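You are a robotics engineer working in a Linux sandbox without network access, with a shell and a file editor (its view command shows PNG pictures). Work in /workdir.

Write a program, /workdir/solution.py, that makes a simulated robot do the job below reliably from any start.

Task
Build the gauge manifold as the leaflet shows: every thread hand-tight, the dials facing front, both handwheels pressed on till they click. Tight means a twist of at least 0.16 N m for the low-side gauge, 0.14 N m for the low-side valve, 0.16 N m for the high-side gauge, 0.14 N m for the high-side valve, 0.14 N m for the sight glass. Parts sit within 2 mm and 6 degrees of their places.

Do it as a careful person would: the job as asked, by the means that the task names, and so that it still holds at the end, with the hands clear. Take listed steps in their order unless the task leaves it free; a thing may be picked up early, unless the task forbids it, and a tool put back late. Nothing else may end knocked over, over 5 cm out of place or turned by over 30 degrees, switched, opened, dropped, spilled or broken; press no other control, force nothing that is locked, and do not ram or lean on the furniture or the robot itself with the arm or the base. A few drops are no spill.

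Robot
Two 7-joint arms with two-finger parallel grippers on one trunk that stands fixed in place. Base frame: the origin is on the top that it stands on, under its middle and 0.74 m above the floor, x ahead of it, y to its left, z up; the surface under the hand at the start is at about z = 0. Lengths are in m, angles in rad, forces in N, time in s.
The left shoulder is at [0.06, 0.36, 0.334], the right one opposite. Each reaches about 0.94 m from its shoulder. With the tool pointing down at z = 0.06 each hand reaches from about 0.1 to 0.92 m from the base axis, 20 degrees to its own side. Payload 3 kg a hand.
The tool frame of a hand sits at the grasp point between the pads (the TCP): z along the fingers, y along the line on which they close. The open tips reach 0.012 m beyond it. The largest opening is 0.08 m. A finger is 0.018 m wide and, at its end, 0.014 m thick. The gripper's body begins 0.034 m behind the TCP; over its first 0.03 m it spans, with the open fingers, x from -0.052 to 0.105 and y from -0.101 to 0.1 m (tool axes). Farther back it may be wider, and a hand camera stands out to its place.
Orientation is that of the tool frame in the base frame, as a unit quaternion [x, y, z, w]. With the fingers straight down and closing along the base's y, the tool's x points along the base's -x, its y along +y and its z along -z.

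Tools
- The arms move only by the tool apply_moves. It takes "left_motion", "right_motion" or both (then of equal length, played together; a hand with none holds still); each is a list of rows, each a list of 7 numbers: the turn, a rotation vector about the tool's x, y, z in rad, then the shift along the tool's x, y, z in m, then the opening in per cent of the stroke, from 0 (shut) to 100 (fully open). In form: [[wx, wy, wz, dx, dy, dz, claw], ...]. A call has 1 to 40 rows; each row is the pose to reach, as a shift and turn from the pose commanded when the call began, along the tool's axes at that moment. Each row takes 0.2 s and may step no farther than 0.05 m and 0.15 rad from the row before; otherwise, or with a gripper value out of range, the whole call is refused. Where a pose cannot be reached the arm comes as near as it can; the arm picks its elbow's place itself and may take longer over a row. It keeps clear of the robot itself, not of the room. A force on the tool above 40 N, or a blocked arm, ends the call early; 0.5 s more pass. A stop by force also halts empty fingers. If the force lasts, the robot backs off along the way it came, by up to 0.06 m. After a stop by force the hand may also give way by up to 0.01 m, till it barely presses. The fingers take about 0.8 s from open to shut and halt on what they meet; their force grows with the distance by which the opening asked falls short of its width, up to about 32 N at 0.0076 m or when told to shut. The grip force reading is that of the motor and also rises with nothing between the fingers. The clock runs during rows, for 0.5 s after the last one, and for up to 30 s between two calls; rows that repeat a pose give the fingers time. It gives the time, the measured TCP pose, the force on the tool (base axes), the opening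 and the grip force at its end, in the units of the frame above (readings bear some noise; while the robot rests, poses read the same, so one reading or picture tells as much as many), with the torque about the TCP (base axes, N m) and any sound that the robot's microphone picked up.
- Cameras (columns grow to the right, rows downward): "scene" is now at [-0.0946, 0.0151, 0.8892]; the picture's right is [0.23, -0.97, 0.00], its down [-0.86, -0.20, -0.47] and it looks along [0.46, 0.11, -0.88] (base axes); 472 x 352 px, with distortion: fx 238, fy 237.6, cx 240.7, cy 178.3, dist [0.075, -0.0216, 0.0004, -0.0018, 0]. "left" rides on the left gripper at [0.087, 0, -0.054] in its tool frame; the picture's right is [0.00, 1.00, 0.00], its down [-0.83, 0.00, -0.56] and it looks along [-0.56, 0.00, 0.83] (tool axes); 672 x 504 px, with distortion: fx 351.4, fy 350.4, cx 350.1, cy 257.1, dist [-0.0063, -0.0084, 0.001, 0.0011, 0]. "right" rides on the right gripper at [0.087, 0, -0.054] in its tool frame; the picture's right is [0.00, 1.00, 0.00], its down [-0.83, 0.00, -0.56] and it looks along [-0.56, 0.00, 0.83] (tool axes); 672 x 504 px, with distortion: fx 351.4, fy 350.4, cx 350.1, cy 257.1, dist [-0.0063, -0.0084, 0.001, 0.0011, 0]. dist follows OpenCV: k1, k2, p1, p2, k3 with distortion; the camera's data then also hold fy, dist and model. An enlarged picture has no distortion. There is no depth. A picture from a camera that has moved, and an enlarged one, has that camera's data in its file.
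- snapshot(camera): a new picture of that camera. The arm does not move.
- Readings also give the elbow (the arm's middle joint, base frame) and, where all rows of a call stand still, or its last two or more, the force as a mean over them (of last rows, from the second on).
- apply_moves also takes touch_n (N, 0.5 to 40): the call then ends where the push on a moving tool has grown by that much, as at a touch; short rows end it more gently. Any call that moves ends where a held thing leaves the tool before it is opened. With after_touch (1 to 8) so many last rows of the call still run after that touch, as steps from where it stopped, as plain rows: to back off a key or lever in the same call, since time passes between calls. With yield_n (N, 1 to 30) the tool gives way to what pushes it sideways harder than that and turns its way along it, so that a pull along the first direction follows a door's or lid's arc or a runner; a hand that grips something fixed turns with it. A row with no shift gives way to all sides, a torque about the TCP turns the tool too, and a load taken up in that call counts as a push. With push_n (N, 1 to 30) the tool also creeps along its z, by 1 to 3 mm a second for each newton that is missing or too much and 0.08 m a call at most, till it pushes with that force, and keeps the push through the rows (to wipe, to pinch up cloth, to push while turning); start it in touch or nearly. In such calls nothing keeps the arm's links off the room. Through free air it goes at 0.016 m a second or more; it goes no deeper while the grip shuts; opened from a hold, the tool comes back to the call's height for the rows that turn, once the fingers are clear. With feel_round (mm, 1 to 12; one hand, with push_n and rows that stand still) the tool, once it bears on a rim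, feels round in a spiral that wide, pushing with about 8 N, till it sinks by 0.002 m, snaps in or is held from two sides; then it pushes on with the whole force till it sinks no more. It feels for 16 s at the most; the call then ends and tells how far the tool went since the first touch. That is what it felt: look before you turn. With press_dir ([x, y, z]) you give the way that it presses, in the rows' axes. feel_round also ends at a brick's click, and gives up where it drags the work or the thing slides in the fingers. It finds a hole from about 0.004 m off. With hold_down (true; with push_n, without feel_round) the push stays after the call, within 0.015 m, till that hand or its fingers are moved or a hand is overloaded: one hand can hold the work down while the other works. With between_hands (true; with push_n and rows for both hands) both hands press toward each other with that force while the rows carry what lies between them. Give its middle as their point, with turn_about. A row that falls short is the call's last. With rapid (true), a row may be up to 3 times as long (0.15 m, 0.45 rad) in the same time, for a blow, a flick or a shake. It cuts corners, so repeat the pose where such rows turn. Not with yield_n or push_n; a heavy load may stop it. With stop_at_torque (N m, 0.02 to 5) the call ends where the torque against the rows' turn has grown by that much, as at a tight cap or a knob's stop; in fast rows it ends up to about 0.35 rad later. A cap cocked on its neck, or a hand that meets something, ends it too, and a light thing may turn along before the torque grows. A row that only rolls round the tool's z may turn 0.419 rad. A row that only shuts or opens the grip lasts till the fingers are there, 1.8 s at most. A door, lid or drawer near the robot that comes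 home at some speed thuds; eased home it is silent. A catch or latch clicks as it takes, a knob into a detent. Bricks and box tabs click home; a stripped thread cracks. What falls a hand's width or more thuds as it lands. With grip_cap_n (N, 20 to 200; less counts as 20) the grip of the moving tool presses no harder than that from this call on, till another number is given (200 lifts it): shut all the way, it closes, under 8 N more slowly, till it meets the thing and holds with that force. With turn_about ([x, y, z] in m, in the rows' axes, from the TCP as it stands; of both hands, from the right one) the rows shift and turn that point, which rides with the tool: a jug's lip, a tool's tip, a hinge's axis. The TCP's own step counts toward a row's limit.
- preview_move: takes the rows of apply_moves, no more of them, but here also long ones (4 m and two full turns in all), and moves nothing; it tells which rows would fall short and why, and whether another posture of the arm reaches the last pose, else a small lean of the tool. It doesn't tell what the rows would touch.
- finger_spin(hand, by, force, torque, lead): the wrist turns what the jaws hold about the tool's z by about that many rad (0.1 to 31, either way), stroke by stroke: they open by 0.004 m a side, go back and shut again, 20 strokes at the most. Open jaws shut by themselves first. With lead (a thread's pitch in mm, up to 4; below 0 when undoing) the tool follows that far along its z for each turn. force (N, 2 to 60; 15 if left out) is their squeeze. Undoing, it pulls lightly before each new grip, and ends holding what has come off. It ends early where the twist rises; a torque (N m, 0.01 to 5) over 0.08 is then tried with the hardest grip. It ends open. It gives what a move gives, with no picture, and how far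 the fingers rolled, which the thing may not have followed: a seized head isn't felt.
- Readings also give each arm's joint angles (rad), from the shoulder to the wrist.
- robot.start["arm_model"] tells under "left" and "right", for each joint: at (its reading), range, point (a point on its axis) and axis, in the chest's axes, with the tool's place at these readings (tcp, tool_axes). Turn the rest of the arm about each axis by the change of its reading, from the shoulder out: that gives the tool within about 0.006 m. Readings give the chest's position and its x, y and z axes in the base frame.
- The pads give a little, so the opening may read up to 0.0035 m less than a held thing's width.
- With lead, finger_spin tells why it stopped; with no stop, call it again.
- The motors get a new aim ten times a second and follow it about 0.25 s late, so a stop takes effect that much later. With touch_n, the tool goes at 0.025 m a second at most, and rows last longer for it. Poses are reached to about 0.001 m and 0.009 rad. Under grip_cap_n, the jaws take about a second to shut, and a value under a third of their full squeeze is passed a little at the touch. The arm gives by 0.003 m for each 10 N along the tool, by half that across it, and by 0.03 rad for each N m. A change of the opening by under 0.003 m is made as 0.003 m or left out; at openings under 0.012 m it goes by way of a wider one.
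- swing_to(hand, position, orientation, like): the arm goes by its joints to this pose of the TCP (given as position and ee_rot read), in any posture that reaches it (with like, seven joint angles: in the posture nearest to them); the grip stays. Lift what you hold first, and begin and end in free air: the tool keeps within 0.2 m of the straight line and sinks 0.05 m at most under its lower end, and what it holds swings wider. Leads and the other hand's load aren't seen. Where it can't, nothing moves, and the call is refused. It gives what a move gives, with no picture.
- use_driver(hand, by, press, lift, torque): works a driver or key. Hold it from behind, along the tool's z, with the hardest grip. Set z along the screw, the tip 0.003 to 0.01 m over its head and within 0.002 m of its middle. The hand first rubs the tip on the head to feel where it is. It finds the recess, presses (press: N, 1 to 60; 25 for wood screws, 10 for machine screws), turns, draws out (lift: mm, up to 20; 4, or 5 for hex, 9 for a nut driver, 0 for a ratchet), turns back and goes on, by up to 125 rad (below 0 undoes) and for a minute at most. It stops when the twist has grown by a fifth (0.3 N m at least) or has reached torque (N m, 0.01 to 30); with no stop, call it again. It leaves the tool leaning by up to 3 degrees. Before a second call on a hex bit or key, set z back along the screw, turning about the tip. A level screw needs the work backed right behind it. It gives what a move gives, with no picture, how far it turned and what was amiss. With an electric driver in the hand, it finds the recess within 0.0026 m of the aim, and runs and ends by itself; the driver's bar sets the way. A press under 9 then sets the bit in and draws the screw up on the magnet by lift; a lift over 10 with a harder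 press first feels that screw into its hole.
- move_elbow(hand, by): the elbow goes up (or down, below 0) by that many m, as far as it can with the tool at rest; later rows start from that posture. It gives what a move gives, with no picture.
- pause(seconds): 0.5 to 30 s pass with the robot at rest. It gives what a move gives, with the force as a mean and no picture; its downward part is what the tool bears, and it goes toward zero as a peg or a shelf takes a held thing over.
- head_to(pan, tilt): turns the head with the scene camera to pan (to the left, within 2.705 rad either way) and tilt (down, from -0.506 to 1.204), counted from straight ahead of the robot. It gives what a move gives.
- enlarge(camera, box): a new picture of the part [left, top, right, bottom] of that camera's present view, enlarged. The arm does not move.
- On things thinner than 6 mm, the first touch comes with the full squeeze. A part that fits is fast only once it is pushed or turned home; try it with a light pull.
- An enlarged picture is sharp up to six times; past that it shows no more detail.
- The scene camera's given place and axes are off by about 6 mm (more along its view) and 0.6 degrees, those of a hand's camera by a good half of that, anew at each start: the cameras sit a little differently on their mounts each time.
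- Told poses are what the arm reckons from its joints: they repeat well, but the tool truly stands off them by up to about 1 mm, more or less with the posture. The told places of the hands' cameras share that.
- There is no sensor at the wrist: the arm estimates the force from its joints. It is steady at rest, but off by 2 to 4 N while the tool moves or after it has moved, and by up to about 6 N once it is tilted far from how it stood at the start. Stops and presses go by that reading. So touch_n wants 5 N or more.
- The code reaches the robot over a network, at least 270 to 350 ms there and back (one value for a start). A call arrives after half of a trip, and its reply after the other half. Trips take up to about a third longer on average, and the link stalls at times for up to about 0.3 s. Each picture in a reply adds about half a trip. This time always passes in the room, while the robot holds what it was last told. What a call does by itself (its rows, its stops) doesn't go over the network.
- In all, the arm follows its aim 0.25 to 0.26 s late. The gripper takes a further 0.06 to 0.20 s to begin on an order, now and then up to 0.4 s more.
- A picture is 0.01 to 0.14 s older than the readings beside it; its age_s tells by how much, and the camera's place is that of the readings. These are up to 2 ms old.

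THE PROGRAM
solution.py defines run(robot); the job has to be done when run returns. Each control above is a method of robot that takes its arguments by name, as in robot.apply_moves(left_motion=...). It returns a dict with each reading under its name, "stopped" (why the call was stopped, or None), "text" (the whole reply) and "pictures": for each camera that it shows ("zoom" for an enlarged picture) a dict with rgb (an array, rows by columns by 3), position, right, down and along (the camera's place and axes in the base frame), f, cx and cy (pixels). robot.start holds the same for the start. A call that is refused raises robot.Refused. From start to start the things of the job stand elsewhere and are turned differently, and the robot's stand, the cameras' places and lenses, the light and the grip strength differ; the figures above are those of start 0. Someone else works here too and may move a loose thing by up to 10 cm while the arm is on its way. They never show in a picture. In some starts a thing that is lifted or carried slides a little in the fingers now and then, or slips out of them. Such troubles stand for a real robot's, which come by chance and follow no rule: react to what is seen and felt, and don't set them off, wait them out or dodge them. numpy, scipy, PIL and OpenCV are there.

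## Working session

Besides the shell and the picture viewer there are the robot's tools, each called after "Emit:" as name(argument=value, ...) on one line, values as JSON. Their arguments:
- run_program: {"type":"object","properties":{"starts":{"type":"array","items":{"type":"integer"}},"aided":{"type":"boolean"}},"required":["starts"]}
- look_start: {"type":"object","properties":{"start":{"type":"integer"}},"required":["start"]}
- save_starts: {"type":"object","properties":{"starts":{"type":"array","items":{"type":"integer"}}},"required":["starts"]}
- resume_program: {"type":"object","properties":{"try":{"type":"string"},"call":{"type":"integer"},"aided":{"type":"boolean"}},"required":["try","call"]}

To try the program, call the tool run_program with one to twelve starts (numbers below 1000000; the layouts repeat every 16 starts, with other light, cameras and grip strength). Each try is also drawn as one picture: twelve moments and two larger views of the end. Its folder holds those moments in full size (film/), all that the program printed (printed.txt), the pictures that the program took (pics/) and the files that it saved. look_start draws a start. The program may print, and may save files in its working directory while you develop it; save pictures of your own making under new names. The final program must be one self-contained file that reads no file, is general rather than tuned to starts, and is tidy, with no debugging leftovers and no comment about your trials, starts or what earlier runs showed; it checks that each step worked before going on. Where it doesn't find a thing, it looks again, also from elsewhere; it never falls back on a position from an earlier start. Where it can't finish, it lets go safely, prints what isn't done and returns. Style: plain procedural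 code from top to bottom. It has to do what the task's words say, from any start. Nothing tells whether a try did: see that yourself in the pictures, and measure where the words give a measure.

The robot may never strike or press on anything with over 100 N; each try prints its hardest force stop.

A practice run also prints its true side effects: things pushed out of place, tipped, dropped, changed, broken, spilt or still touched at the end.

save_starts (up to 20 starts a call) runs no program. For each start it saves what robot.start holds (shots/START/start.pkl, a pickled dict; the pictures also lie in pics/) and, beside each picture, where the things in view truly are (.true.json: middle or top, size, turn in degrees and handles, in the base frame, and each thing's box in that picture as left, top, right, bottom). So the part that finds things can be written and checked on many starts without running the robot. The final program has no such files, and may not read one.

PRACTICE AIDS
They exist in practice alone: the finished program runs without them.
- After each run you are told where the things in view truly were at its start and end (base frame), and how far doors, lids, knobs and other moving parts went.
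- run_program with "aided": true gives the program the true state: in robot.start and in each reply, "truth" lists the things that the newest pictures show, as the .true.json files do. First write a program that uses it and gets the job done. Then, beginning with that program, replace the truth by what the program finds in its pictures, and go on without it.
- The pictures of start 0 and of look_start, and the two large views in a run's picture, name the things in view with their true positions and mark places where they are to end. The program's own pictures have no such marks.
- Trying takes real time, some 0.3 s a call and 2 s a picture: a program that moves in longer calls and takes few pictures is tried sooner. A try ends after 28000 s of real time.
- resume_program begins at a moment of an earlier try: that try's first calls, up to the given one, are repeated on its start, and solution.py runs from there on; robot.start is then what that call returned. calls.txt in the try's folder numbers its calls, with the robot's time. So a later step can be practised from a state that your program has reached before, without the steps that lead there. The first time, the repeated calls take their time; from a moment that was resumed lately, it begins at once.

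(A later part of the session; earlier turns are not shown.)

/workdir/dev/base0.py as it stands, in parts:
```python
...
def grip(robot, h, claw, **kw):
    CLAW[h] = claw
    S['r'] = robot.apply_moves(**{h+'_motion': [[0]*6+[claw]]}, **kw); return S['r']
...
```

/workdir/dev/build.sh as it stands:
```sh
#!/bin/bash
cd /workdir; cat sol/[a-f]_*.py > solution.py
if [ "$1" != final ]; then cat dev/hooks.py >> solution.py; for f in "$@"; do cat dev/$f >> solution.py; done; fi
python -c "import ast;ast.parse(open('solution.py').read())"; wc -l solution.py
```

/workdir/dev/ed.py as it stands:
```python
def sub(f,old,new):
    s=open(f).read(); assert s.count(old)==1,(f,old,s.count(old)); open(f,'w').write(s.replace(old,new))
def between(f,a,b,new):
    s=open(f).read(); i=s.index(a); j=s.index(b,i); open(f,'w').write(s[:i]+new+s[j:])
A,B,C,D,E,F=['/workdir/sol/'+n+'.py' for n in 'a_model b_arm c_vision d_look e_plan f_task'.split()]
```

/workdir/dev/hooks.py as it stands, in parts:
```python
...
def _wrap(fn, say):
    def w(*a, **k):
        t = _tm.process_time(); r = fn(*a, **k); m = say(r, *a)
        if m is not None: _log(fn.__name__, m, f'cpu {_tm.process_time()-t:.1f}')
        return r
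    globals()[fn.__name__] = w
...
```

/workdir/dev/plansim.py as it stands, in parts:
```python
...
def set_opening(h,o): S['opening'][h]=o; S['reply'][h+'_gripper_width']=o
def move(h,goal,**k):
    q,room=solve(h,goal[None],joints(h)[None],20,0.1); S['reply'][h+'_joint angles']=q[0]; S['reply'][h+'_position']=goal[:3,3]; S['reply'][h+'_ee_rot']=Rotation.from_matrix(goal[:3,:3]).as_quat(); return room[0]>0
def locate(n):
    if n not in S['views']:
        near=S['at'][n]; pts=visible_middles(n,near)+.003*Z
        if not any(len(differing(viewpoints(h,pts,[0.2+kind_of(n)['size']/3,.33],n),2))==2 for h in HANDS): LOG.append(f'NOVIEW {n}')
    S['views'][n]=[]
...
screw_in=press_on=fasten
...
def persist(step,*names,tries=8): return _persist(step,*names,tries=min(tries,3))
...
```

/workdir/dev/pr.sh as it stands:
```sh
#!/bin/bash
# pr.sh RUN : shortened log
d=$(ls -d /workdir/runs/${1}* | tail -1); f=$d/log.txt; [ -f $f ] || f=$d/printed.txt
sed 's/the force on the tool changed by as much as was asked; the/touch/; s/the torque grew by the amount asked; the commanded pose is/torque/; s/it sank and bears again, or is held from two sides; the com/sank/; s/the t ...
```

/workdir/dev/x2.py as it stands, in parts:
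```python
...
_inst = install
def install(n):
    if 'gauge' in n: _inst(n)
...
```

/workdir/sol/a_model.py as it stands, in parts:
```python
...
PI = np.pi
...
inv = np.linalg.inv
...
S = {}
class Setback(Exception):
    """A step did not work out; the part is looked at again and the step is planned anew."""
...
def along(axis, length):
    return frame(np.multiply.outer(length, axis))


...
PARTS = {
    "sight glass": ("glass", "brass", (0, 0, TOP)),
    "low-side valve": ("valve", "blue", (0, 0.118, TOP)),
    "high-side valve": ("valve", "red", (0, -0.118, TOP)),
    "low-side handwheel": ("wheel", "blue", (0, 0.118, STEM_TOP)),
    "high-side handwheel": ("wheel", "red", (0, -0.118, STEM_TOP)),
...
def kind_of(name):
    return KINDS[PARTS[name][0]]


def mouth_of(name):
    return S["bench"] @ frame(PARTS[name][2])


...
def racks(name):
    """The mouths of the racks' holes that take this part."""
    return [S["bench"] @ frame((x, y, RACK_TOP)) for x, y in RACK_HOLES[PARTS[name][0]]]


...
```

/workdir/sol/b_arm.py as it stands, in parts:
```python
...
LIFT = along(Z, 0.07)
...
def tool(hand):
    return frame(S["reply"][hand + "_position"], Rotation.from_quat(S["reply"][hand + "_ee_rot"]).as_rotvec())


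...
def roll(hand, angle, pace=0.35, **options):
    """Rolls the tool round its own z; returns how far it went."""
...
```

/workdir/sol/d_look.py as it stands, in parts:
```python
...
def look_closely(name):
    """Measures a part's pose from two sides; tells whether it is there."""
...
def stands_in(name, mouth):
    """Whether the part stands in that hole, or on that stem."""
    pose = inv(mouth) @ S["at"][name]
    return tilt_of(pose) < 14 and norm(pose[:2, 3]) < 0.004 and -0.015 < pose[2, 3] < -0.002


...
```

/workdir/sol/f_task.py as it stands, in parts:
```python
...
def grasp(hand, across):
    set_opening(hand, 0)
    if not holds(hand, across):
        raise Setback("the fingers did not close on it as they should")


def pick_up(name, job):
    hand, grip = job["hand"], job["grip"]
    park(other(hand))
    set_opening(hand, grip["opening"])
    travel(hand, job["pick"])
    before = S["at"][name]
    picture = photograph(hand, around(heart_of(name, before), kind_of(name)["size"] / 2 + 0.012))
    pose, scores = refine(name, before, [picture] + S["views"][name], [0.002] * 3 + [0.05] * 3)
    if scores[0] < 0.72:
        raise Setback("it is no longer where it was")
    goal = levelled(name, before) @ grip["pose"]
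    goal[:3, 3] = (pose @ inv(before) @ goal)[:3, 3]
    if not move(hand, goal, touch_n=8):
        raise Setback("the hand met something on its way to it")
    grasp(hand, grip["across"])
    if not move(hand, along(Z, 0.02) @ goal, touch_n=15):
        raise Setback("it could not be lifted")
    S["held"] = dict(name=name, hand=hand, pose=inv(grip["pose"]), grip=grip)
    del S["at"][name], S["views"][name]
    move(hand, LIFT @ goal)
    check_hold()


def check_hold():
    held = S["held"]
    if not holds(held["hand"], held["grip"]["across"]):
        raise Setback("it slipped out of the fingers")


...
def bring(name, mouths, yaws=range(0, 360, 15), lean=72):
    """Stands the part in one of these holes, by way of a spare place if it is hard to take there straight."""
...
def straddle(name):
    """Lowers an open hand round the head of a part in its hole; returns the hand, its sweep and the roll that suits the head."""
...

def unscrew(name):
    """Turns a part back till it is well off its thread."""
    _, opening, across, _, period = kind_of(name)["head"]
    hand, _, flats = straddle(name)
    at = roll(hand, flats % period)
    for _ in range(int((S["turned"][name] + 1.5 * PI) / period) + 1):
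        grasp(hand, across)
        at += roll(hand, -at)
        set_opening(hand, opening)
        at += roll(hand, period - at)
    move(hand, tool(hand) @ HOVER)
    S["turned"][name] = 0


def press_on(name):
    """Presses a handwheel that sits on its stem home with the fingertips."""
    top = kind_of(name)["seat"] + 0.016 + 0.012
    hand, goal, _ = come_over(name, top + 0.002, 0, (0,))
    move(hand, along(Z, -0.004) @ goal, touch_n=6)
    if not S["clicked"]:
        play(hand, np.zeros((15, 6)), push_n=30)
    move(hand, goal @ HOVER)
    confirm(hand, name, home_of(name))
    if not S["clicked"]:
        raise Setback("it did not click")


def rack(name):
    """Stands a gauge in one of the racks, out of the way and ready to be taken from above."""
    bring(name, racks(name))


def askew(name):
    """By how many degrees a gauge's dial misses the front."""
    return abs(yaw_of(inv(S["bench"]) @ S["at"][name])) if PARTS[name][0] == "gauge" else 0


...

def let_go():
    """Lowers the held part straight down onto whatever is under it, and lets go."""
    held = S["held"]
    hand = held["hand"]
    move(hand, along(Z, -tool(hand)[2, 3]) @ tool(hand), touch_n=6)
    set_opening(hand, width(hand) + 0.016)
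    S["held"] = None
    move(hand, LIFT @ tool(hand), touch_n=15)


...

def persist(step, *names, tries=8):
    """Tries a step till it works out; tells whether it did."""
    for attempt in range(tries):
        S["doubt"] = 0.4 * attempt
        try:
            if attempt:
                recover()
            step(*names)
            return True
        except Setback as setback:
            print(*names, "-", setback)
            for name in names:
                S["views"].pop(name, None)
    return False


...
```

```bash
cd /workdir && cat > tmp/e.py <<'E'
exec(open('/workdir/dev/ed.py').read())
between(F,'def unscrew(','def press_on','''def take_out(name):
    """Turns a part back till it is well off its thread, and lifts it out of its hole."""
    _, opening, across, _, period = kind_of(name)["head"]
    hand, _, flats = straddle(name)
    at = 0
    for _ in range(int((S["turned"].get(name, 0) + PI) / period) + 2):
        set_opening(hand, opening)
        at += roll(hand, (flats - 0.15) % period + 0.15 - at)
        grasp(hand, across)
        pose = inv(tool(hand)) @ S["at"][name]
        at = flats = at + roll(hand, -at)
        S["at"][name] = tool(hand) @ pose
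    S["turned"][name] = 0
    lift(name, hand, dict(pose=inv(pose), across=across, opening=opening, cost=0, rough=False))


''')
between(F,'''    if not move(hand, along(Z, 0.02) @ goal, touch_n=15):''','def check_hold','''    lift(name, hand, grip)


def lift(name, hand, grip):
    start = tool(hand)
    if not move(hand, along(Z, 0.02) @ start, touch_n=15):
        raise Setback("it could not be lifted")
    S["held"] = dict(name=name, hand=hand, pose=inv(grip["pose"]), grip=grip)
    del S["at"][name], S["views"][name]
    move(hand, LIFT @ start)
    check_hold()


''')
between(F,'def install(','def let_go','''def sits_wrong(name):
    """Whether a part that is tight got so too early, or with its dial turned from the front."""
    if askew(name) > 5 or S["turned"][name] < 4.5 * PI and S["at"][name][2, 3] > kind_of(name)["seat"] + 0.002:
        return True
    return PARTS[name][0] == "gauge" and look_closely(name) and askew(name) > 30


def install(name):
    """Puts one part in its place, fastens it and checks how it sits."""
    kind, mouth = PARTS[name][0], mouth_of(name)
    locate(name)
    if not stands_in(name, mouth):
        if kind == "gauge":
            bring(name, racks(name))
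        S["clicked"] = False
        bring(name, [mouth], *{"gauge": ([0], 12), "wheel": (range(0, 360, 15), 50)}.get(kind, ()))
    if not S["turned"].setdefault(name, 0) and askew(name) > 8:
        take_out(name)
        raise Setback("its dial turned away from the front")
    press_on(name) if kind == "wheel" else screw_in(name)
    if not stands_in(name, mouth):
        raise Setback("it does not sit as it should")
    if kind != "wheel" and sits_wrong(name):
        take_out(name)
        raise Setback("it got tight in the wrong place")
    S["done"].add(name)


''')
between(F,'def rack(name):','def askew','')
sub(F,'def persist(step, *names, tries=8)','def persist(step, *names, tries=10)')
E
python tmp/e.py; grep -n "rack(" sol/*.py dev/*.py dev/*.sh tmp/r.sh; cat dev/x2.py; cat dev/sim.sh tmp/r.sh; cat dev/plansim.py
```

```text
def free_early(n): pass
_inst = install
def install(n):
    if 'gauge' in n: _inst(n)
_call2 = call
def call(control, **k):
    r = _call2(control, **k)
    if control == 'finger_spin': _log(r['text'][-300:].replace('\n', ' | '), 'tool yaw', round(yaw_of(tool(k['hand']) @ about(Y, 180)), 1))
    return r
#!/bin/bash
cd /workdir; export OMP_NUM_THREADS=1 OPENBLAS_NUM_THREADS=1; python dev/plansim.py "range(8)" $1 > tmp/s1.txt 2>&1 &  python dev/plansim.py "range(8,16)" $1 > tmp/s2.txt 2>&1; wait
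cat tmp/s1.txt tmp/s2.txt | python -c "
import sys,re
for l in sys.stdin: print(re.sub(r'(!![^!]*)\1+',r'\1x',l.rstrip().replace('-side',''))[:330])"
#!/bin/bash
cd /workdir; export OMP_NUM_THREADS=1 OPENBLAS_NUM_THREADS=1
timeout 550 python dev/plansim.py "$1" $3 > tmp/s1.txt 2>&1 &  timeout 550 python dev/plansim.py "$2" $3 > tmp/s2.txt 2>&1; wait; cat tmp/s1.txt tmp/s2.txt | cut -c1-600
"""planning-level simulation: python dev/plansim.py layouts nudges"""
exec(open('/workdir/dev/off.py').read())
import json
def layout(k):
    T={}
    for f in glob.glob(f'/workdir/shots/{k}/pics/*.true.json'):
        for t in json.load(open(f))['things']: T[t['name']]=t
    if 'green coupling' in T: b=np.array(T['green coupling']['centre'][:2])+(0.048,0.347)
    elif 'hose chart' in T: b=np.array(T['hose chart']['centre'][:2])-(0.284,-0.62)
    else: b=np.array(T['blue coupling']['centre'][:2])+(0.003,0.432)
    S['bench']=frame((*b,0)); t=T['leaflet']; S['leaflet']=frame((*t['centre'][:2],0))@about(Z,t['yaw']+90)@along(X,-0.0953)
    S['at']={}
    for n in PARTS:
        t=T[n]; pose=about(Z,t['yaw']+(90 if 'gauge' in n else 180 if t['tilt']==73 else 0))@about(Y,t['tilt'])
        S['at'][n]=frame(t['centre']-heart_of(n,pose))@pose
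LOG=[]
def call(control,**k):
    if control=='swing_to':
        h=k['hand']; S['reply'][h+'_joint angles']=k['like']; S['reply'][h+'_position']=k['position']; S['reply'][h+'_ee_rot']=k['orientation']; C['swings']+=1
    return dict(stopped=None)
def set_opening(h,o): S['opening'][h]=o; S['reply'][h+'_gripper_width']=o
def move(h,goal,**k):
    q,room=solve(h,goal[None],joints(h)[None],20,0.1); S['reply'][h+'_joint angles']=q[0]; S['reply'][h+'_position']=goal[:3,3]; S['reply'][h+'_ee_rot']=Rotation.from_matrix(goal[:3,:3]).as_quat(); return room[0]>0
def locate(n):
    if n not in S['views']:
        near=S['at'][n]; pts=visible_middles(n,near)+.003*Z
        if not any(len(differing(viewpoints(h,pts,[0.2+kind_of(n)['size']/3,.33],n),2))==2 for h in HANDS): LOG.append(f'NOVIEW {n}')
    S['views'][n]=[]
def short(n): return n.replace('-side','').replace('hand','').replace('low ','L').replace('high ','H').replace('sight ','')
def pick_up(n,job):
    h=job['hand']; park(other(h)); set_opening(h,job['grip']['opening']); travel(h,job['pick'])
    if n==C['nudge']:
        C['nudge']=None; rng=C['rng']
        for _ in range(200):
            a=rng.uniform(0,2*PI); p=S['at'][n]; p=about(Z,0)@frame(rng.uniform(.04,.1)*np.array([np.cos(a),np.sin(a),0]))@p
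            if tilt_of(p)>60: hh=heart_of(n,p); q=about(Z,np.degrees(np.arctan2(p[1,2],p[0,2])))@about(Y,90); p=frame(hh-heart_of(n,q))@q
            p=lying(n,p)
            if gap(corners_of(placed(p,kind_of(n)['shape'])),things(n)).min()>C['free']: S['at'][n]=p; LOG.append(f'nudged {short(n)} to {(heart_of(n,p)-S["bench"][:3,3]).round(3)[:2]}'); raise Setback('moved')
    g=levelled(n,S['at'][n])@job['grip']['pose']; move(h,g); set_opening(h,job['grip']['across'])
    S['held']=dict(name=n,hand=h,pose=inv(job['grip']['pose']),grip=job['grip']); del S['at'][n],S['views'][n]; move(h,LIFT@g)
def put_down(job):
    h=job['hand']; n=S['held']['name']; travel(h,job['put']); g=job['goal']; move(h,g@job['grip']['pose'])
    if job['depth']: g=g@along(Z,job['depth']-kind_of(n)['sink'])
    set_opening(h,job['grip']['opening']); S['held']=None; S['at'][n]=g; S['turned'][n]=0; move(h,tool(h)@HOVER); C['moves']+=1
    LOG.append(f"{short(n)}>{'table' if not job['depth'] else 'rack' if g[2,3]<.02 else 'M'}({job['cost']:.1f})"); return g
def confirm(h,n,p): S['at'][n]=p; S['views'][n]=[]
def fasten(n):
    kind=PARTS[n][0]
    a={"glass":(0.0605,0.042,(180,120,60)),"valve":(0.062,0.038,(180,120,60)),"gauge":(0.117,0.08,(180,)),'wheel':(0.096,0,(0,))}[kind]
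    h,goal,sweep=come_over(n,*a); move(h,goal); move(h,goal@HOVER); S['at'][n]=mouth_of(n)@along(Z,kind_of(n)['seat']-PARTS[n][2][2]); S['views'][n]=[]
    if sweep and sweep<3: LOG.append(f'sw{np.degrees(sweep):.0f}')
screw_in=press_on=fasten
def print(*a):
    if 'moved' not in str(a[-1]): LOG.append('!!'+' '.join(map(str,a)))
def set_up(): 
    for h in HANDS: park(h)
    layout(C['k'])
class R: pass
_persist=persist
def persist(step,*names,tries=8): return _persist(step,*names,tries=min(tries,3))
_init=Setback.__init__
def _dump(self,*a):
    Exception.__init__(self,*a)
    if a[0]!='moved' and not C.get('dumped'):
        C['dumped']=1; f=sys._getframe(1)
        pickle.dump(({k:v for k,v in S.items() if k not in('robot','grips','lens')},{k:v for k,v in f.f_locals.items() if not callable(v)}),open(f"/workdir/tmp/fail{C['k']}_{C['seed']}.pkl",'wb'))
Setback.__init__=_dump
def load(k,seed=0):
    st,loc=pickle.load(open(f'/workdir/tmp/fail{k}_{seed}.pkl','rb')); S.update(st); S['grips']={k:make_grips(k) for k in KINDS}; return loc
def sim(k,nudge=None,seed=0,free=0.006):
    global C; C=dict(k=k,seed=seed,moves=0,swings=0,nudge=nudge,rng=np.random.default_rng(seed),free=free); LOG.clear()
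    r=R(); r.start=pickle.load(open(f'/workdir/shots/{k}/start.pkl','rb')); t=time.time(); run(r)
    sys.stdout.write(f"{k} {'ok' if len(S['done'])==7 else 'FAIL'} moves {C['moves']} {time.time()-t:.0f}s: "+' '.join(LOG[:-1] if len(S['done'])==7 else LOG)+'\n'); sys.stdout.flush()
if __name__=='__main__':
    for k in eval(sys.argv[1]):
        if len(sys.argv)>2:
            for s in eval(sys.argv[2]): sim(k,list(PARTS)[(k+s)%7],s*16+k)
        else: sim(k)
```

```bash
cd /workdir && cat > dev/x3.py <<'E'


def free_early(n): pass
_inst = install
def install(n):
    if 'gauge' in n: _inst(n)
_bring = bring
_off = {'low-side gauge': [-7], 'high-side gauge': [20]}
def bring(name, mouths, *a):
    if a and a[1] == 12 and name in _off: a = (_off.pop(name), 12)
    return _bring(name, mouths, *a)
_wrap(take_out, lambda r, n: f"{n} ok")
E
sed -i 's/def persist(step,\*names,tries=8)/def sits_wrong(n): return False\ndef persist(step,*names,tries=8)/; s/"gauge":(0.117,0.08,(180,))/"gauge":(0.117,0.08,(195,))/' dev/plansim.py; dev/build.sh x3.py
```

```text
1625 solution.py
```

Emit:
run_program(starts=[9,3], aided=true)

```text
start 9: the program ran to its end; ended at 989 s after 461 calls; force stops 2, the hardest at 55 N; side effects: none; picture: runs/028_start9/film.png
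truly, at the start (base frame, m): sight glass middle [0.352, -0.032, 0.011], turned -21.0 degrees; low-side valve middle [0.248, 0.323, 0.011], turned -179.0 degrees; high-side valve middle [0.075, -0.145, 0.011], turned 64.0 degrees; low-side handwheel middle [0.118, 0.15, 0.008], turned -75.0 degrees; high-side handwheel middle [0.104, 0.0, 0.008], turned -108.0 degrees; low-side gauge middle [0.306, 0.232, 0.046], turned 105.0 degrees; high-side gauge middle [0.31, -0.125, 0.052], turned -90.0 degrees; leaflet middle [0.527, 0.066, 0.133], turned -90.0 degrees; hose chart middle [0.539, -0.55, 0.133], turned -90.0 degrees; blue coupling middle [0.252, -0.362, 0.008], turned -173.0 degrees
truly, at the end (base frame, m): sight glass middle [0.352, -0.032, 0.011], turned -21.0 degrees; low-side valve middle [0.248, 0.323, 0.011], turned -179.0 degrees; high-side valve middle [0.075, -0.145, 0.011], turned 64.0 degrees; low-side handwheel middle [0.118, 0.15, 0.008], turned -75.0 degrees; high-side handwheel middle [0.104, 0.0, 0.008], turned -108.0 degrees; low-side gauge middle [0.255, 0.122, 0.082], turned -91.0 degrees; high-side gauge middle [0.255, 0.018, 0.082], turned -91.0 degrees
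Not done: sight glass, low-side valve, high-side valve, low-side handwheel, high-side handwheel

start 3: the program ran to its end; ended at 809 s after 382 calls; force stops 1, the hardest at 62 N; side effects: none; picture: runs/028_start3/film.png
truly, at the start (base frame, m): sight glass middle [0.49, -0.138, 0.011], turned -42.0 degrees; low-side valve middle [0.448, 0.062, 0.011], turned -89.0 degrees; high-side valve middle [0.464, -0.018, 0.011], turned 168.0 degrees; low-side handwheel middle [0.193, 0.174, 0.008], turned -111.0 degrees; high-side handwheel middle [0.234, 0.102, 0.008], turned 88.0 degrees; low-side gauge middle [0.41, 0.315, 0.052], turned -90.0 degrees; high-side gauge middle [0.435, -0.002, 0.026], turned -28.0 degrees; leaflet middle [0.616, 0.132, 0.133], turned -90.0 degrees; hose chart middle [0.639, -0.5, 0.133], turned -90.0 degrees; blue coupling middle [0.352, -0.312, 0.008], turned -173.0 degrees; green coupling middle [0.307, -0.227, 0.008], turned -173.0 degrees; red coupling middle [0.262, -0.292, 0.008], turned -173.0 degrees
truly, at the end (base frame, m): sight glass middle [0.49, -0.138, 0.011], turned -42.0 degrees; low-side valve middle [0.503, 0.062, 0.012], turned -161.0 degrees; high-side valve middle [0.448, -0.035, 0.011], turned 97.0 degrees; low-side handwheel middle [0.193, 0.174, 0.008], turned -111.0 degrees; high-side handwheel middle [0.234, 0.102, 0.008], turned 88.0 degrees; low-side gauge middle [0.355, 0.172, 0.082], turned -91.0 degrees; high-side gauge middle [0.355, 0.068, 0.082], turned -93.0 degrees
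Not done: sight glass, low-side valve, high-side valve, low-side handwheel, high-side handwheel
```

```bash
cd /workdir && dev/pr.sh 028_start9 170 | tail -n +18; echo =====;  dev/pr.sh 028_start3 170 | tail -n +18
```

```text
[73s #34] measure low gauge p11 scores [0.89 0.98] at [0.3061 0.2324 0.0458] tilt 0 ERR [ 0.1 0.4 -0.2] ttilt 0 tyaw 105.0 yaw -169
[73s #34] plan low gauge right cost 0.4 lean 10/10 across 0.026 open 0.044 gc 0.0 goal [0.3099 0.2651 0.01 ]
[88s #41] pick_up low gauge p12 scores [0.98 0.87 0.98] w 0.026
[90s #43] glance low gauge p13 0.98 at [0.3099 0.2648 0.0951] tilt 0 ERR [-0.1 0.8 -0.9] ttilt 1 tyaw 75.0 yaw 165 moved [ 0. -0. -0.9]
[94s #46] glance low gauge p14 0.98 at [0.3098 0.2655 0.0536] tilt 0 ERR [ 0.8 0.5 -0.4] ttilt 0 tyaw 74.0 yaw 165 moved [-0. 0.1 -0.3]
[94s #46] lower_into True depth 0.0084 off [-0. 0.4]
[97s #49] glance low gauge p15 0.98 at [0.3098 0.2651 0.0516] tilt 0 ERR [-0.2 1.1 -0.4] ttilt 0 tyaw 74.0 yaw 164 moved [-0. -0. -3.4]
[97s #49] plan low gauge right cost 0.3 lean 0/0 across 0.026 open 0.044 gc 0.0 goal [0.2548 0.1221 0.04 ]
[112s #56] pick_up low gauge p16 scores [0.98 0.99] w 0.026
[117s #58] glance low gauge p17 0.98 at [0.2545 0.1219 0.1257] tilt 1 ERR [ 0.5 0.9 -0.3] ttilt 0 tyaw -97.0 yaw -7 moved [-0. 0. -0.9]
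[122s #60] stop {'touch_n': 6} touch z 0.1195 w 0.026 F [1.3, -0.5, 1.2]
[122s #61] glance low gauge p18 0.99 at [0.2551 0.1238 0.084 ] tilt 5 ERR [ 0.1 1.8 -1. ] ttilt 0 tyaw -97.0 yaw -7 moved [ 0.2 1.6 -0.1]
[122s #61] lower_into True depth 0.0077 off [1. 6.]
[125s #64] glance low gauge p19 0.99 at [0.2548 0.1221 0.0843] tilt 0 ERR [-0.2 0.1 -0.7] ttilt 0 tyaw -97.0 yaw -7 moved [-0. -0. -0.7]
[125s #64] plan_over low gauge right sweep 195
[205s #96] stop finger_spin {} tight z 0.1176 w 0.0412 F [0.3, 1.2, 1.1]
[209s #99] glance low gauge p20 0.99 at [0.2549 0.1221 0.0813] tilt 0 ERR [-0.1 0.1 -0.7] ttilt 0 tyaw -97.0 yaw -7 moved [ 0. -0. -0.7]
[209s #99] screw_in low gauge turned 3.01
[209s #99] plan_over low gauge right sweep 195
[297s #141] take_out low gauge ok
[297s #141] !! low gauge - it got tight in the wrong place
[297s #141] plan low gauge right cost 3.2 lean 0/0 across 0.0252 open 0.041 gc 0.0 goal [0.3099 0.2651 0.01 ]
[300s #143] glance low gauge p21 0.82 at [0.3096 0.264 0.0884] tilt 19 ERR [-0.4 -1. 12.4] ttilt 0 tyaw 58.0 yaw 150 moved [-0.3 -1. -7.1]
[303s #144] stop {'touch_n': 8} touch z 0.1128 w 0.0252 F [0.8, -0.2, -0.7]
[304s #145] stop {'touch_n': 6} touch z 0.1123 w 0.0252 F [0.0, 0.7, 1.1]
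[313s #146] stop {'push_n': 8, 'feel_round': 4} sank z 0.1008 w 0.0252 F [-0.1, 0.0, 2.4]
[313s #147] glance low gauge p22 0.90 at [0.3087 0.2701 0.0587] tilt 8 ERR [-4.3 -5.9 6.7] ttilt 22 tyaw 60.0 yaw 151 moved [ 0.9 1.5 -3.5]
[313s #147] lower_into False depth 0.0028 off [-4.5 -0.4]
[315s #149] glance low gauge p23 0.92 at [0.3088 0.2707 0.0963] tilt 9 ERR [-3.2 -6.3 4.3] ttilt 22 tyaw 60.0 yaw 151 moved [ 0.3 0.6 -2.4]
[319s #152] glance low gauge p24 0.95 at [0.314 0.2721 0.0541] tilt 31 ERR [-0. 1.1 3.1] ttilt 31 tyaw 59.0 yaw 150 moved [ 4. 6.9 -0.5]
[319s #152] lower_into False depth 0.0014 off [15.8 27.5]
[321s #154] glance low gauge p25 0.96 at [0.3139 0.2721 0.0932] tilt 31 ERR [-0.1 1.1 2.2] ttilt 31 tyaw 59.0 yaw 150 moved [ 0.1 0.1 -1.2]
[325s #157] glance low gauge p26 0.96 at [0.3098 0.2653 0.0533] tilt 1 ERR [0.8 0.3 0.3] ttilt 2 tyaw 59.0 yaw 150 moved [-0.3 -0.5 -0.4]
[325s #157] lower_into True depth 0.0087 off [0.2 0.5]
[335s #163] measure low gauge p28 scores [0.89 0.93] at [0.3102 0.2651 0.051 ] tilt 0 ERR [ 0.2 1.1 -1. ] ttilt 0 tyaw 59.0 yaw 151
[335s #163] plan low gauge right cost 0.7 lean 10/10 across 0.026 open 0.044 gc 0.0 goal [0.2548 0.1221 0.04 ]
[351s #170] pick_up low gauge p29 scores [0.98 0.9 0.93] w 0.026
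[355s #172] glance low gauge p30 0.98 at [0.2552 0.1218 0.125 ] tilt 0 ERR [ 0.2 -0.2 -1. ] ttilt 0 tyaw -90.0 yaw 0 moved [-0.1 0. -0.7]
[360s #174] stop {'touch_n': 6} touch z 0.111 w 0.026 F [0.5, 0.3, 1.5]
[360s #175] glance low gauge p31 0.99 at [0.2548 0.1223 0.0834] tilt 0 ERR [-0.2 0.3 -1.6] ttilt 0 tyaw -90.0 yaw -0 moved [ 0. -0.1 -0.6]
[360s #175] lower_into True depth 0.0086 off [ 0. -0.1]
[364s #178] glance low gauge p32 0.99 at [0.2548 0.1221 0.0845] tilt 0 ERR [-0.2 0.1 -0.5] ttilt 0 tyaw -90.0 yaw 0 moved [-0. -0. -0.5]
[364s #178] plan_over low gauge right sweep 195
[437s #209] stop {'stop_at_torque': 0.5} torque z 0.1169 w 0.026 F [0.2, -0.5, 0.7]
[450s #210] stop finger_spin {} tight z 0.1168 w 0.0412 F [1.6, -0.3, 1.0]
[453s #213] glance low gauge p33 0.99 at [0.2548 0.1221 0.0811] tilt 0 ERR [-0.2 0.1 -0.9] ttilt 0 tyaw -91.0 yaw -1 moved [-0. -0. -0.9]
[453s #213] screw_in low gauge turned 3.00
[463s #217] measure low gauge p35 scores [0.97 0.92] at [0.2541 0.1221 0.0813] tilt 0 ERR [-0.9 0.1 -0.7] ttilt 0 tyaw -91.0 yaw 0
[463s #217] install low gauge DONE
[475s #222] measure high gauge p37 scores [0.97 0.97] at [ 0.3092 -0.1253 0.0516] tilt 0 ERR [-0.8 -0.3 -0.4] ttilt 0 tyaw -90.0 yaw -1
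[475s #222] plan high gauge left cost 1.0 lean 10/10 across 0.026 open 0.044 gc 0.0 goal [0.2548 0.0181 0.04 ]
[496s #231] pick_up high gauge p38 scores [0.98 0.97 0.97] w 0.026
[498s #233] glance high gauge p39 0.98 at [0.2543 0.0189 0.1252] tilt 1 ERR [0.3 0.9 0.2] ttilt 0 tyaw -70.0 yaw 20 moved [-0.2 0.2 -0.8]
[502s #235] stop {'touch_n': 6} touch z 0.12 w 0.026 F [-1.3, 1.8, 1.9]
[502s #236] glance high gauge p40 0.98 at [0.2547 0.0186 0.0844] tilt 0 ERR [-0.3 0.6 -0.6] ttilt 0 tyaw -70.0 yaw 20 moved [-0.1 0.2 -0.6]
[502s #236] lower_into True depth 0.0076 off [0.2 0.3]
[506s #239] glance high gauge p41 0.98 at [0.2547 0.0181 0.0841] tilt 0 ERR [-0.3 0.1 -0.9] ttilt 0 tyaw -70.0 yaw 20 moved [-0.1 -0. -0.9]
[506s #239] plan_over high gauge left sweep 195
[525s #250] !! high gauge - the fingers did not close on it as they should
[537s #257] measure high gauge p43 scores [0.96 0.91] at [0.2536 0.0178 0.0844] tilt 0 ERR [-1.4 -0.2 -0.6] ttilt 0 tyaw -67.0 yaw 22
[537s #257] plan_over high gauge left sweep 195
[564s #269] !! high gauge - the fingers did not close on it as they should
[575s #276] measure high gauge p45 scores [0.97 0.91] at [0.2535 0.0178 0.0843] tilt 0 ERR [-1.5 -0.2 -0.7] ttilt 0 tyaw -67.0 yaw 22
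[575s #276] plan_over high gauge right sweep 195
[600s #287] stop {} the force on the tool passed its limit at 40 N (the reading z 0.1171 w 0.0512 F [5.4, -2.7, 1.2]
[605s #290] !! high gauge - the fingers did not close on it as they should
[618s #296] measure high gauge p47 scores [0.96 0.93] at [0.2549 0.0174 0.0849] tilt 0 ERR [-0.1 -0.6 -0.1] ttilt 0 tyaw -67.0 yaw 20
[618s #296] plan_over high gauge right sweep 195
[636s #304] stop {} the force on the tool passed its limit at 55 N (the reading z 0.1195 w 0.0 F [5.6, -3.1, 1.8]
[641s #307] !! high gauge - the fingers did not close on it as they should
[652s #313] measure high gauge p49 scores [0.97 0.96] at [0.2552 0.0178 0.0848] tilt 0 ERR [ 0.2 -0.2 -0.2] ttilt 0 tyaw -84.0 yaw 5
[652s #313] plan_over high gauge right sweep 195
[658s #315] SWING off right [ 0.81 0.36 0.24 1.73 -0.08 1.37 -3.11] like [ 1.05 -0.09 0.04 2.64 0.01 0.59 -2.84] got [ 0.9 -0.09 0.2 2.64 0.02 0.59 -2.84]
[722s #344] stop {'stop_at_torque': 0.5} torque z 0.1168 w 0.0265 F [-1.1, 2.1, 1.4]
[734s #345] stop finger_spin {} tight z 0.1166 w 0.0412 F [-0.4, 0.1, 1.4]
[737s #348] glance high gauge p50 0.99 at [0.2548 0.0181 0.0815] tilt 0 ERR [-0.2 0.1 -0.5] ttilt 0 tyaw -70.0 yaw 20 moved [ 0. -0. -0.5]
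[737s #348] screw_in high gauge turned 2.96
[737s #348] plan_over high gauge right sweep 195
[817s #386] take_out high gauge ok
[817s #386] !! high gauge - it got tight in the wrong place
[817s #386] plan high gauge right cost 14.4 lean 0/0 across 0.026 open 0.042 gc 0.0 goal [0.3099 0.2651 0.01 ]
[821s #389] glance high gauge p51 0.97 at [0.3096 0.2652 0.0961] tilt 0 ERR [-0.4 0.2 -0.9] ttilt 0 tyaw -106.0 yaw -15 moved [ 0. -0.3 -0.1]
[825s #392] glance high gauge p52 0.98 at [0.3099 0.2643 0.0533] tilt 0 ERR [-0.1 -0.7 -0.7] ttilt 0 tyaw -106.0 yaw -15 moved [-0. -0.3 0. ]
[825s #392] lower_into True depth 0.0087 off [-0.1 -0.6]
[835s #398] measure high gauge p54 scores [0.97 0.97] at [0.3097 0.2648 0.0519] tilt 0 ERR [-0.3 -0.2 -0.1] ttilt 0 tyaw -106.0 yaw -18
[835s #398] plan high gauge right cost 1.7 lean 0/0 across 0.026 open 0.044 gc 0.0 goal [0.2548 0.0181 0.04 ]
[851s #405] pick_up high gauge p55 scores [0.99 0.97 0.97] w 0.0254
[856s #408] glance high gauge p56 0.89 at [0.2553 0.016 0.1192] tilt 16 ERR [ 0.3 -3. 8.2] ttilt 1 tyaw -90.0 yaw -0 moved [-0. -1.9 -6.3]
[858s #409] stop {'touch_n': 8} touch z 0.1382 w 0.0254 F [1.1, -0.1, 3.0]
[860s #410] stop {'touch_n': 6} touch z 0.1383 w 0.0254 F [1.4, -0.6, 3.4]
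[877s #411] stop {'push_n': 8, 'feel_round': 4} None z 0.1363 w 0.0254 F [3.7, -0.2, 7.1]
[877s #412] glance high gauge p57 0.94 at [0.2557 0.0177 0.0924] tilt 6 ERR [-0.3 -5.3 2.4] ttilt 19 tyaw -90.0 yaw -0 moved [ 0. 2.2 -4.1]
[877s #412] lower_into False depth -0.0007 off [ 1. -5.5]
[879s #414] glance high gauge p58 0.96 at [0.2543 0.0227 0.1291] tilt 17 ERR [0.3 0.7 1.1] ttilt 19 tyaw -90.0 yaw -0 moved [-0. 6.5 -1.2]
[884s #416] stop {'touch_n': 6} touch z 0.1343 w 0.0254 F [-0.4, 3.8, 0.4]
[884s #417] glance high gauge p59 0.97 at [0.2553 0.0178 0.0854] tilt 5 ERR [ 0.3 -0.2 0.4] ttilt 0 tyaw -90.0 yaw 0 moved [-0. -1.8 -0.7]
[884s #417] lower_into True depth 0.0064 off [ 0.6 -4.7]
[888s #420] glance high gauge p60 0.99 at [0.2549 0.0181 0.0848] tilt 0 ERR [-0.1 0.1 -0.2] ttilt 0 tyaw -90.0 yaw -1 moved [ 0. -0. -0.2]
[888s #420] plan_over high gauge right sweep 195
[972s #452] stop finger_spin {} tight z 0.1164 w 0.0409 F [0.3, -0.1, -0.1]
[975s #455] glance high gauge p61 0.99 at [0.2548 0.0181 0.0818] tilt 0 ERR [-0.2 0.1 -0.2] ttilt 0 tyaw -91.0 yaw -1 moved [-0. -0. -0.2]
[975s #455] screw_in high gauge turned 3.00
[982s #459] measure high gauge p63 scores [0.96 0.98] at [0.254 0.0178 0.0813] tilt 0 ERR [-1. -0.2 -0.7] ttilt 0 tyaw -91.0 yaw -0
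[982s #459] install high gauge DONE
[989s #461] !! Not done: sight glass, low valve, high valve, low wheel, high handwheel
=====
 low valve at [0.4478 0.0601 0.011 ] tilt 89 ERR [-0.2 -1.9 0. ] ttilt 90 tyaw -89.0 yaw -93
 high valve at [ 0.4636 -0.0204 0.0111] tilt 86 ERR [-0.4 -2.4 0.1] ttilt 90 tyaw 168.0 yaw 142
 sight glass at [ 0.4909 -0.139 0.0105] tilt 4 ERR [ 0.9 -1. -0.5] ttilt 0 tyaw -42.0 yaw 4
[66s #31] measure low gauge p11 scores [0.89 0.97] at [0.4092 0.3145 0.0512] tilt 0 ERR [-0.8 -0.5 -0.8] ttilt 0 tyaw -90.0 yaw -2
[66s #31] plan low gauge right cost 0.4 lean 10/10 across 0.026 open 0.044 gc 0.0 goal [0.3548 0.1714 0.04 ]
[82s #38] pick_up low gauge p12 scores [0.98 0.88 0.97] w 0.026
[84s #40] glance low gauge p13 0.98 at [0.3547 0.1716 0.1257] tilt 0 ERR [-0.3 -0.4 -0.3] ttilt 0 tyaw -97.0 yaw -7 moved [ 0.1 0.4 -0.4]
[88s #42] stop {'touch_n': 6} touch z 0.1242 w 0.026 F [-1.2, -0.6, -1.3]
[106s #43] stop {'push_n': 8, 'feel_round': 4} None z 0.1187 w 0.026 F [2.3, -1.5, 5.9]
[106s #44] glance low gauge p14 0.98 at [0.3546 0.172 0.0841] tilt 0 ERR [-0.4 0. -0.9] ttilt 0 tyaw -98.0 yaw -8 moved [-0. 0.2 -0. ]
[106s #44] lower_into True depth 0.0079 off [-0.2 0.7]
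[110s #47] glance low gauge p15 0.98 at [0.3547 0.1714 0.0845] tilt 0 ERR [-0.3 -0.6 -0.5] ttilt 0 tyaw -98.0 yaw -9 moved [-0. 0. -0.5]
[110s #47] plan_over low gauge right sweep 195
[133s #58] !! low gauge - the fingers did not close on it as they should
[146s #64] measure low gauge p17 scores [0.89 0.98] at [0.3547 0.1715 0.0851] tilt 0 ERR [-0.3 -0.5 0.1] ttilt 0 tyaw -94.0 yaw -8
[146s #64] plan_over low gauge right sweep 195
[162s #72] stop {} the force on the tool passed its limit at 62 N (the reading z 0.1197 w 0.0 F [2.7, 2.1, -0.5]
[168s #75] !! low gauge - the fingers did not close on it as they should
[172s #77] stop {'touch_n': 15} touch z 0.1271 w 0.0172 F [0.4, -2.3, 0.3]
[182s #82] measure low gauge p19 scores [0.98 0.98] at [0.3552 0.1726 0.0838] tilt 0 ERR [ 0.2 0.6 -0.2] ttilt 0 tyaw 122.0 yaw -150
[182s #82] plan_over low gauge right sweep 195
[219s #100] take_out low gauge ok
[219s #100] !! low gauge - its dial turned away from the front
[219s #100] plan low gauge right cost 7.2 lean 0/0 across 0.026 open 0.042 gc 0.0 goal [0.1348 0.0894 0. ]
[222s #102] glance low gauge p20 0.97 at [0.1351 0.0888 0.086 ] tilt 1 ERR [-0.9 -1.2 -0. ] ttilt 0 tyaw -121.0 yaw -31 moved [ 0.1 -0.1 -0.7]
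[226s #103] stop {'touch_n': 6} touch z 0.0787 w 0.026 F [-0.7, -0.6, 1.0]
[233s #107] SWING off right [ 0.43 0.13 0.59 2.38 -0.14 0.79 -1.9 ] like [ 1.13 -0. 0.03 2.61 0.59 0.58 -1.96] got [ 0.96 -0. 0.19 2.61 0.6 0.59 -1.97]
[240s #112] measure low gauge p22 scores [0.97 0.89] at [0.1352 0.0918 0.0461] tilt 0 ERR [-0.8 -0.2 0.1] ttilt 0 tyaw -120.0 yaw -31
[240s #112] plan low gauge right cost 1.6 lean 10/10 across 0.026 open 0.044 gc 0.0 goal [ 0.4098 -0.0756 0.01 ]
[258s #121] pick_up low gauge p23 scores [0.99 0.97 0.89] w 0.026
[262s #122] SWING off right [ 0.1 0.21 1.22 2.61 -0.7 0.38 -2.22] like [ 0.75 -0. -0.05 2.41 -0.08 0.9 -0.29] got [ 0.44 -0. 0.26 2.41 -0.08 0.9 -0.29]
[263s #124] glance low gauge p24 0.99 at [ 0.41 -0.0749 0.0958] tilt 0 ERR [ 0. 0.1 -1.2] ttilt 1 tyaw 60.0 yaw 150 moved [ 0. 0. -0.4]
[267s #127] glance low gauge p25 0.99 at [ 0.4099 -0.0758 0.0539] tilt 0 ERR [-0.1 0.2 -1.1] ttilt 1 tyaw 60.0 yaw 150 moved [ 0. 0. -0.1]
[267s #127] lower_into True depth 0.0081 off [-0.1 -0.4]
[271s #130] glance low gauge p26 0.97 at [ 0.4097 -0.0757 0.0515] tilt 0 ERR [-0.3 0.3 -0.5] ttilt 0 tyaw 60.0 yaw 150 moved [-0.1 -0. -3.5]
[271s #130] plan low gauge right cost 0.9 lean 10/10 across 0.026 open 0.044 gc 0.0 goal [0.3548 0.1714 0.04 ]
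[284s #137] pick_up low gauge p27 scores [0.97 0.98] w 0.026
[290s #140] glance low gauge p28 0.98 at [0.355 0.1716 0.126 ] tilt 0 ERR [-0. -0.4 -0. ] ttilt 0 tyaw -90.0 yaw 0 moved [ 0. 0. -0.3]
[294s #142] stop {'touch_n': 6} touch z 0.1192 w 0.026 F [0.3, 1.0, 0.4]
[294s #143] glance low gauge p29 0.98 at [0.3547 0.1717 0.0848] tilt 0 ERR [-0.3 -0.3 -0.2] ttilt 0 tyaw -90.0 yaw -0 moved [-0. -0. 0.2]
[294s #143] lower_into True depth 0.0072 off [-0.2 0.2]
[298s #146] glance low gauge p30 0.98 at [0.3548 0.1714 0.0847] tilt 0 ERR [-0.2 -0.6 -0.3] ttilt 0 tyaw -90.0 yaw -0 moved [-0. 0. -0.3]
[298s #146] plan_over low gauge right sweep 195
[378s #179] stop finger_spin {} tight z 0.1166 w 0.0408 F [0.0, -0.3, 0.2]
[381s #182] glance low gauge p31 0.99 at [0.3547 0.1714 0.0814] tilt 0 ERR [-0.3 -0.6 -0.6] ttilt 0 tyaw -91.0 yaw -1 moved [-0.1 0. -0.6]
[381s #182] screw_in low gauge turned 3.01
[391s #186] measure low gauge p33 scores [0.97 0.89] at [0.3542 0.1715 0.0822] tilt 0 ERR [-0.8 -0.5 0.2] ttilt 0 tyaw -91.0 yaw -4
[391s #186] install low gauge DONE
[399s #190] measure high gauge p35 scores [0.85 0.81] at [ 0.4339 -0.0036 0.0264] tilt 100 ERR [-1.1 -1.6 0.4] ttilt 98 tyaw -28.0 yaw 36
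[399s #190] plan high gauge left cost 6.0 lean 39/62 across 0.063 open 0.072 gc 1.9 goal [0.4098 0.3144 0.01 ]
[399s #190] plan high gauge right cost 5.6 lean 28/20 across 0.063 open 0.080 gc 1.6 goal [ 0.1418 -0.0405 0.013 ]
[422s #197] pick_up high gauge p36 scores [0.83 0.86 0.81] w 0.0624
[425s #200] glance high gauge p37 0.85 at [ 0.1652 -0.0004 0.0522] tilt 91 ERR [-0.8 -0.4 0.2] ttilt 87 tyaw -29.0 yaw 62 moved [ 0.9 0.3 -0.9]
[429s #201] stop {'touch_n': 6} touch z 0.0264 w 0.0624 F [0.2, -0.9, 0.2]
[433s #204] glance high gauge p38 0.85 at [ 0.1657 -0.0003 0.0101] tilt 90 ERR [-0.3 -0.3 -2.9] ttilt 90 tyaw -29.0 yaw 61 moved [-0. -0.2 -3.8]
[433s #204] plan high gauge right cost 2.5 lean 40/50 across 0.063 open 0.080 gc 0.4 goal [ 0.4098 -0.0756 0.01 ]
[446s #211] pick_up high gauge p39 scores [0.82 0.84] w 0.0624
[453s #214] glance high gauge p40 0.84 at [ 0.4099 -0.0758 0.0959] tilt 1 ERR [-1.1 -1.8 -1.1] ttilt 0 tyaw 150.0 yaw -120 moved [-0.1 -0.1 -0.1]
[457s #217] glance high gauge p41 0.87 at [ 0.4095 -0.0757 0.0548] tilt 1 ERR [-1.5 -1.7 -0.2] ttilt 1 tyaw 150.0 yaw -120 moved [0.1 0. 0.6]
[457s #217] lower_into True depth 0.0072 off [-0.7 0.1]
[461s #220] glance high gauge p42 0.84 at [ 0.4098 -0.0757 0.0514] tilt 0 ERR [-1.2 -0.7 -0.6] ttilt 0 tyaw 150.0 yaw -121 moved [-0. -0. -3.6]
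[461s #220] plan high gauge right cost 0.5 lean 0/0 across 0.026 open 0.044 gc 0.0 goal [0.3548 0.0674 0.04 ]
[471s #223] SWING off right [ 0.53 0.33 0.27 1.8 -0.28 1.66 -1.91] like [ 0.78 0.06 -0.09 2.56 0.01 0.52 1.22] got [ 0.63 0.06 0.05 2.57 -0. 0.52 1.23]
[480s #228] pick_up high gauge p43 scores [0.99 0.83] w 0.026
[484s #230] glance high gauge p44 0.98 at [0.3548 0.0671 0.1258] tilt 0 ERR [-0.2 0.1 -1.2] ttilt 0 tyaw -70.0 yaw 20 moved [-0. -0. -0.2]
[489s #232] stop {'touch_n': 6} touch z 0.1194 w 0.026 F [-0.7, -0.5, 1.5]
[489s #233] glance high gauge p45 0.98 at [0.3541 0.0694 0.0842] tilt 6 ERR [-0.9 1.4 -0.8] ttilt 0 tyaw -70.0 yaw 20 moved [-0.5 1.3 -0.5]
[489s #233] lower_into True depth 0.0075 off [-2.5 6.4]
[493s #236] glance high gauge p46 0.99 at [0.3548 0.0674 0.0848] tilt 0 ERR [-0.2 -0.6 -0.2] ttilt 0 tyaw -70.0 yaw 20 moved [-0. -0. -0.2]
[493s #236] plan_over high gauge right sweep 195
[514s #247] !! high gauge - the fingers did not close on it as they should
[531s #253] measure high gauge p48 scores [0.98 0.92] at [0.354 0.0668 0.0849] tilt 0 ERR [-1. -1.2 -0.1] ttilt 0 tyaw -67.0 yaw 19
[531s #253] plan_over high gauge right sweep 195
[554s #264] !! high gauge - the fingers did not close on it as they should
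[570s #270] measure high gauge p50 scores [0.98 0.92] at [0.3533 0.0671 0.0845] tilt 0 ERR [-1.7 -0.9 -0.5] ttilt 0 tyaw -67.0 yaw 22
[570s #270] plan_over high gauge right sweep 195
[595s #281] !! high gauge - the fingers did not close on it as they should
[610s #287] measure high gauge p52 scores [0. 0.] at [0.3526 0.0972 0.0296] tilt 84 ERR [-133.4 120.2 7.6] ttilt 83 tyaw -131.0 yaw 98
[616s #295] take_stock p53
 low wheel at [0.1927 0.173 0.0083] tilt 0 ERR [-0.3 -1. 0.3] ttilt 0 tyaw -111.0 yaw -13
 high wheel at [0.2341 0.101 0.0083] tilt 0 ERR [ 0.1 -1. 0.3] ttilt 0 tyaw 88.0 yaw -3
 low valve at [0.5023 0.0616 0.0109] tilt 91 ERR [-0.7 -0.4 -1.1] ttilt 101 tyaw -161.0 yaw -161
 high valve at [ 0.4472 -0.0369 0.0109] tilt 89 ERR [-0.8 -1.9 -0.1] ttilt 90 tyaw 73.0 yaw 101
 sight glass at [ 0.4909 -0.1389 0.0107] tilt 4 ERR [ 0.9 -0.9 -0.3] ttilt 0 tyaw -42.0 yaw -3
 high gauge at [ 0.4902 -0.0252 0.0132] tilt 90 ERR [ 4.2 -2.2 -8.8] ttilt 83 tyaw -131.0 yaw -39
[626s #297] SWING off right [ 0.28 -0.32 0.05 2.1 0.02 1.36 0.33] like [ 0.78 0.07 0.01 2.43 -0. 0.64 0.79] got [ 0.65 0.07 0.14 2.43 -0.02 0.64 0.81]
[632s #300] measure high gauge p55 scores [0.99 0.99] at [ 0.486 -0.0235 0.0228] tilt 82 ERR [ 0. -0.5 0.8] ttilt 83 tyaw -131.0 yaw -21
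[632s #300] plan high gauge left cost 4.3 lean 33/51 across 0.063 open 0.080 gc 1.1 goal [0.4098 0.3144 0.01 ]
[657s #311] pick_up high gauge p56 scores [0.98 0.99 0.99] w 0.0624
[663s #314] glance high gauge p57 0.98 at [0.4099 0.314 0.0957] tilt 0 ERR [ 0.9 -1. -0.3] ttilt 1 tyaw 13.0 yaw 105 moved [ 0.3 -0.3 0.3]
[667s #317] glance high gauge p58 0.99 at [0.4103 0.3134 0.0538] tilt 1 ERR [ 1.3 -1.6 -0.2] ttilt 1 tyaw 14.0 yaw 105 moved [ 0.2 -0.4 0.1]
[667s #317] lower_into True depth 0.0082 off [ 0.3 -0.1]
[671s #320] glance high gauge p59 0.99 at [0.4098 0.3144 0.0533] tilt 0 ERR [ 0.8 -1.6 1.3] ttilt 0 tyaw 14.0 yaw 103 moved [-0. 0. -1.7]
[671s #320] plan high gauge left cost 2.0 lean 10/10 across 0.026 open 0.044 gc 0.0 goal [0.3548 0.0674 0.04 ]
[688s #328] pick_up high gauge p60 scores [0.98 0.99] w 0.026
[692s #330] SWING off left [ 0.11 -0.08 0.12 2.49 0.11 0.9 0.38] like [ 0.84 -0.02 -0.02 2.58 -0.18 0.72 -0.61] got [ 0.42 -0.02 0.4 2.57 -0.18 0.72 -0.6 ]
[692s #331] glance high gauge p61 0.98 at [0.3551 0.0669 0.1251] tilt 1 ERR [ 0.1 -0.1 0.1] ttilt 0 tyaw -90.0 yaw 0 moved [-0.1 -0.1 -0.9]
[696s #333] stop {'touch_n': 6} touch z 0.1268 w 0.026 F [0.7, -0.7, 0.7]
[701s #334] stop {'push_n': 8, 'feel_round': 4} sank z 0.1211 w 0.026 F [0.0, -0.6, 0.4]
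[701s #335] glance high gauge p62 0.97 at [0.3549 0.0684 0.0857] tilt 1 ERR [-0.1 0.4 0.7] ttilt 0 tyaw -90.0 yaw 0 moved [ 0. -0.5 -0.2]
[701s #335] lower_into True depth 0.0063 off [0.4 1.5]
[705s #338] glance high gauge p63 0.99 at [0.3548 0.0673 0.0854] tilt 0 ERR [-0.2 -0.7 0.4] ttilt 0 tyaw -90.0 yaw 0 moved [-0. -0. 0.4]
[705s #338] plan_over high gauge left sweep 195
[782s #370] stop finger_spin {} tight z 0.1167 w 0.0408 F [-0.1, 0.0, -1.5]
[785s #373] glance high gauge p64 0.99 at [0.3548 0.0674 0.0821] tilt 0 ERR [-0.2 -0.6 0.1] ttilt 0 tyaw -93.0 yaw -3 moved [ 0. -0. 0.1]
[785s #373] screw_in high gauge turned 3.01
[802s #379] SWING off right [ 0.66 0.2 0.07 2.18 0.36 0.9 -2.14] like [ 1.18 -0.04 -0.01 2.54 -0.54 0.58 1.63] got [ 1.03 -0.04 0.14 2.54 -0.53 0.58 1.62]
[802s #380] measure high gauge p66 scores [0.98 0.82] at [0.3553 0.0679 0.0821] tilt 0 ERR [ 0.3 -0.1 0.1] ttilt 0 tyaw -93.0 yaw 2
[802s #380] install high gauge DONE
[808s #382] !! Not done: sight glass, low valve, high valve, low wheel, high handwheel
```

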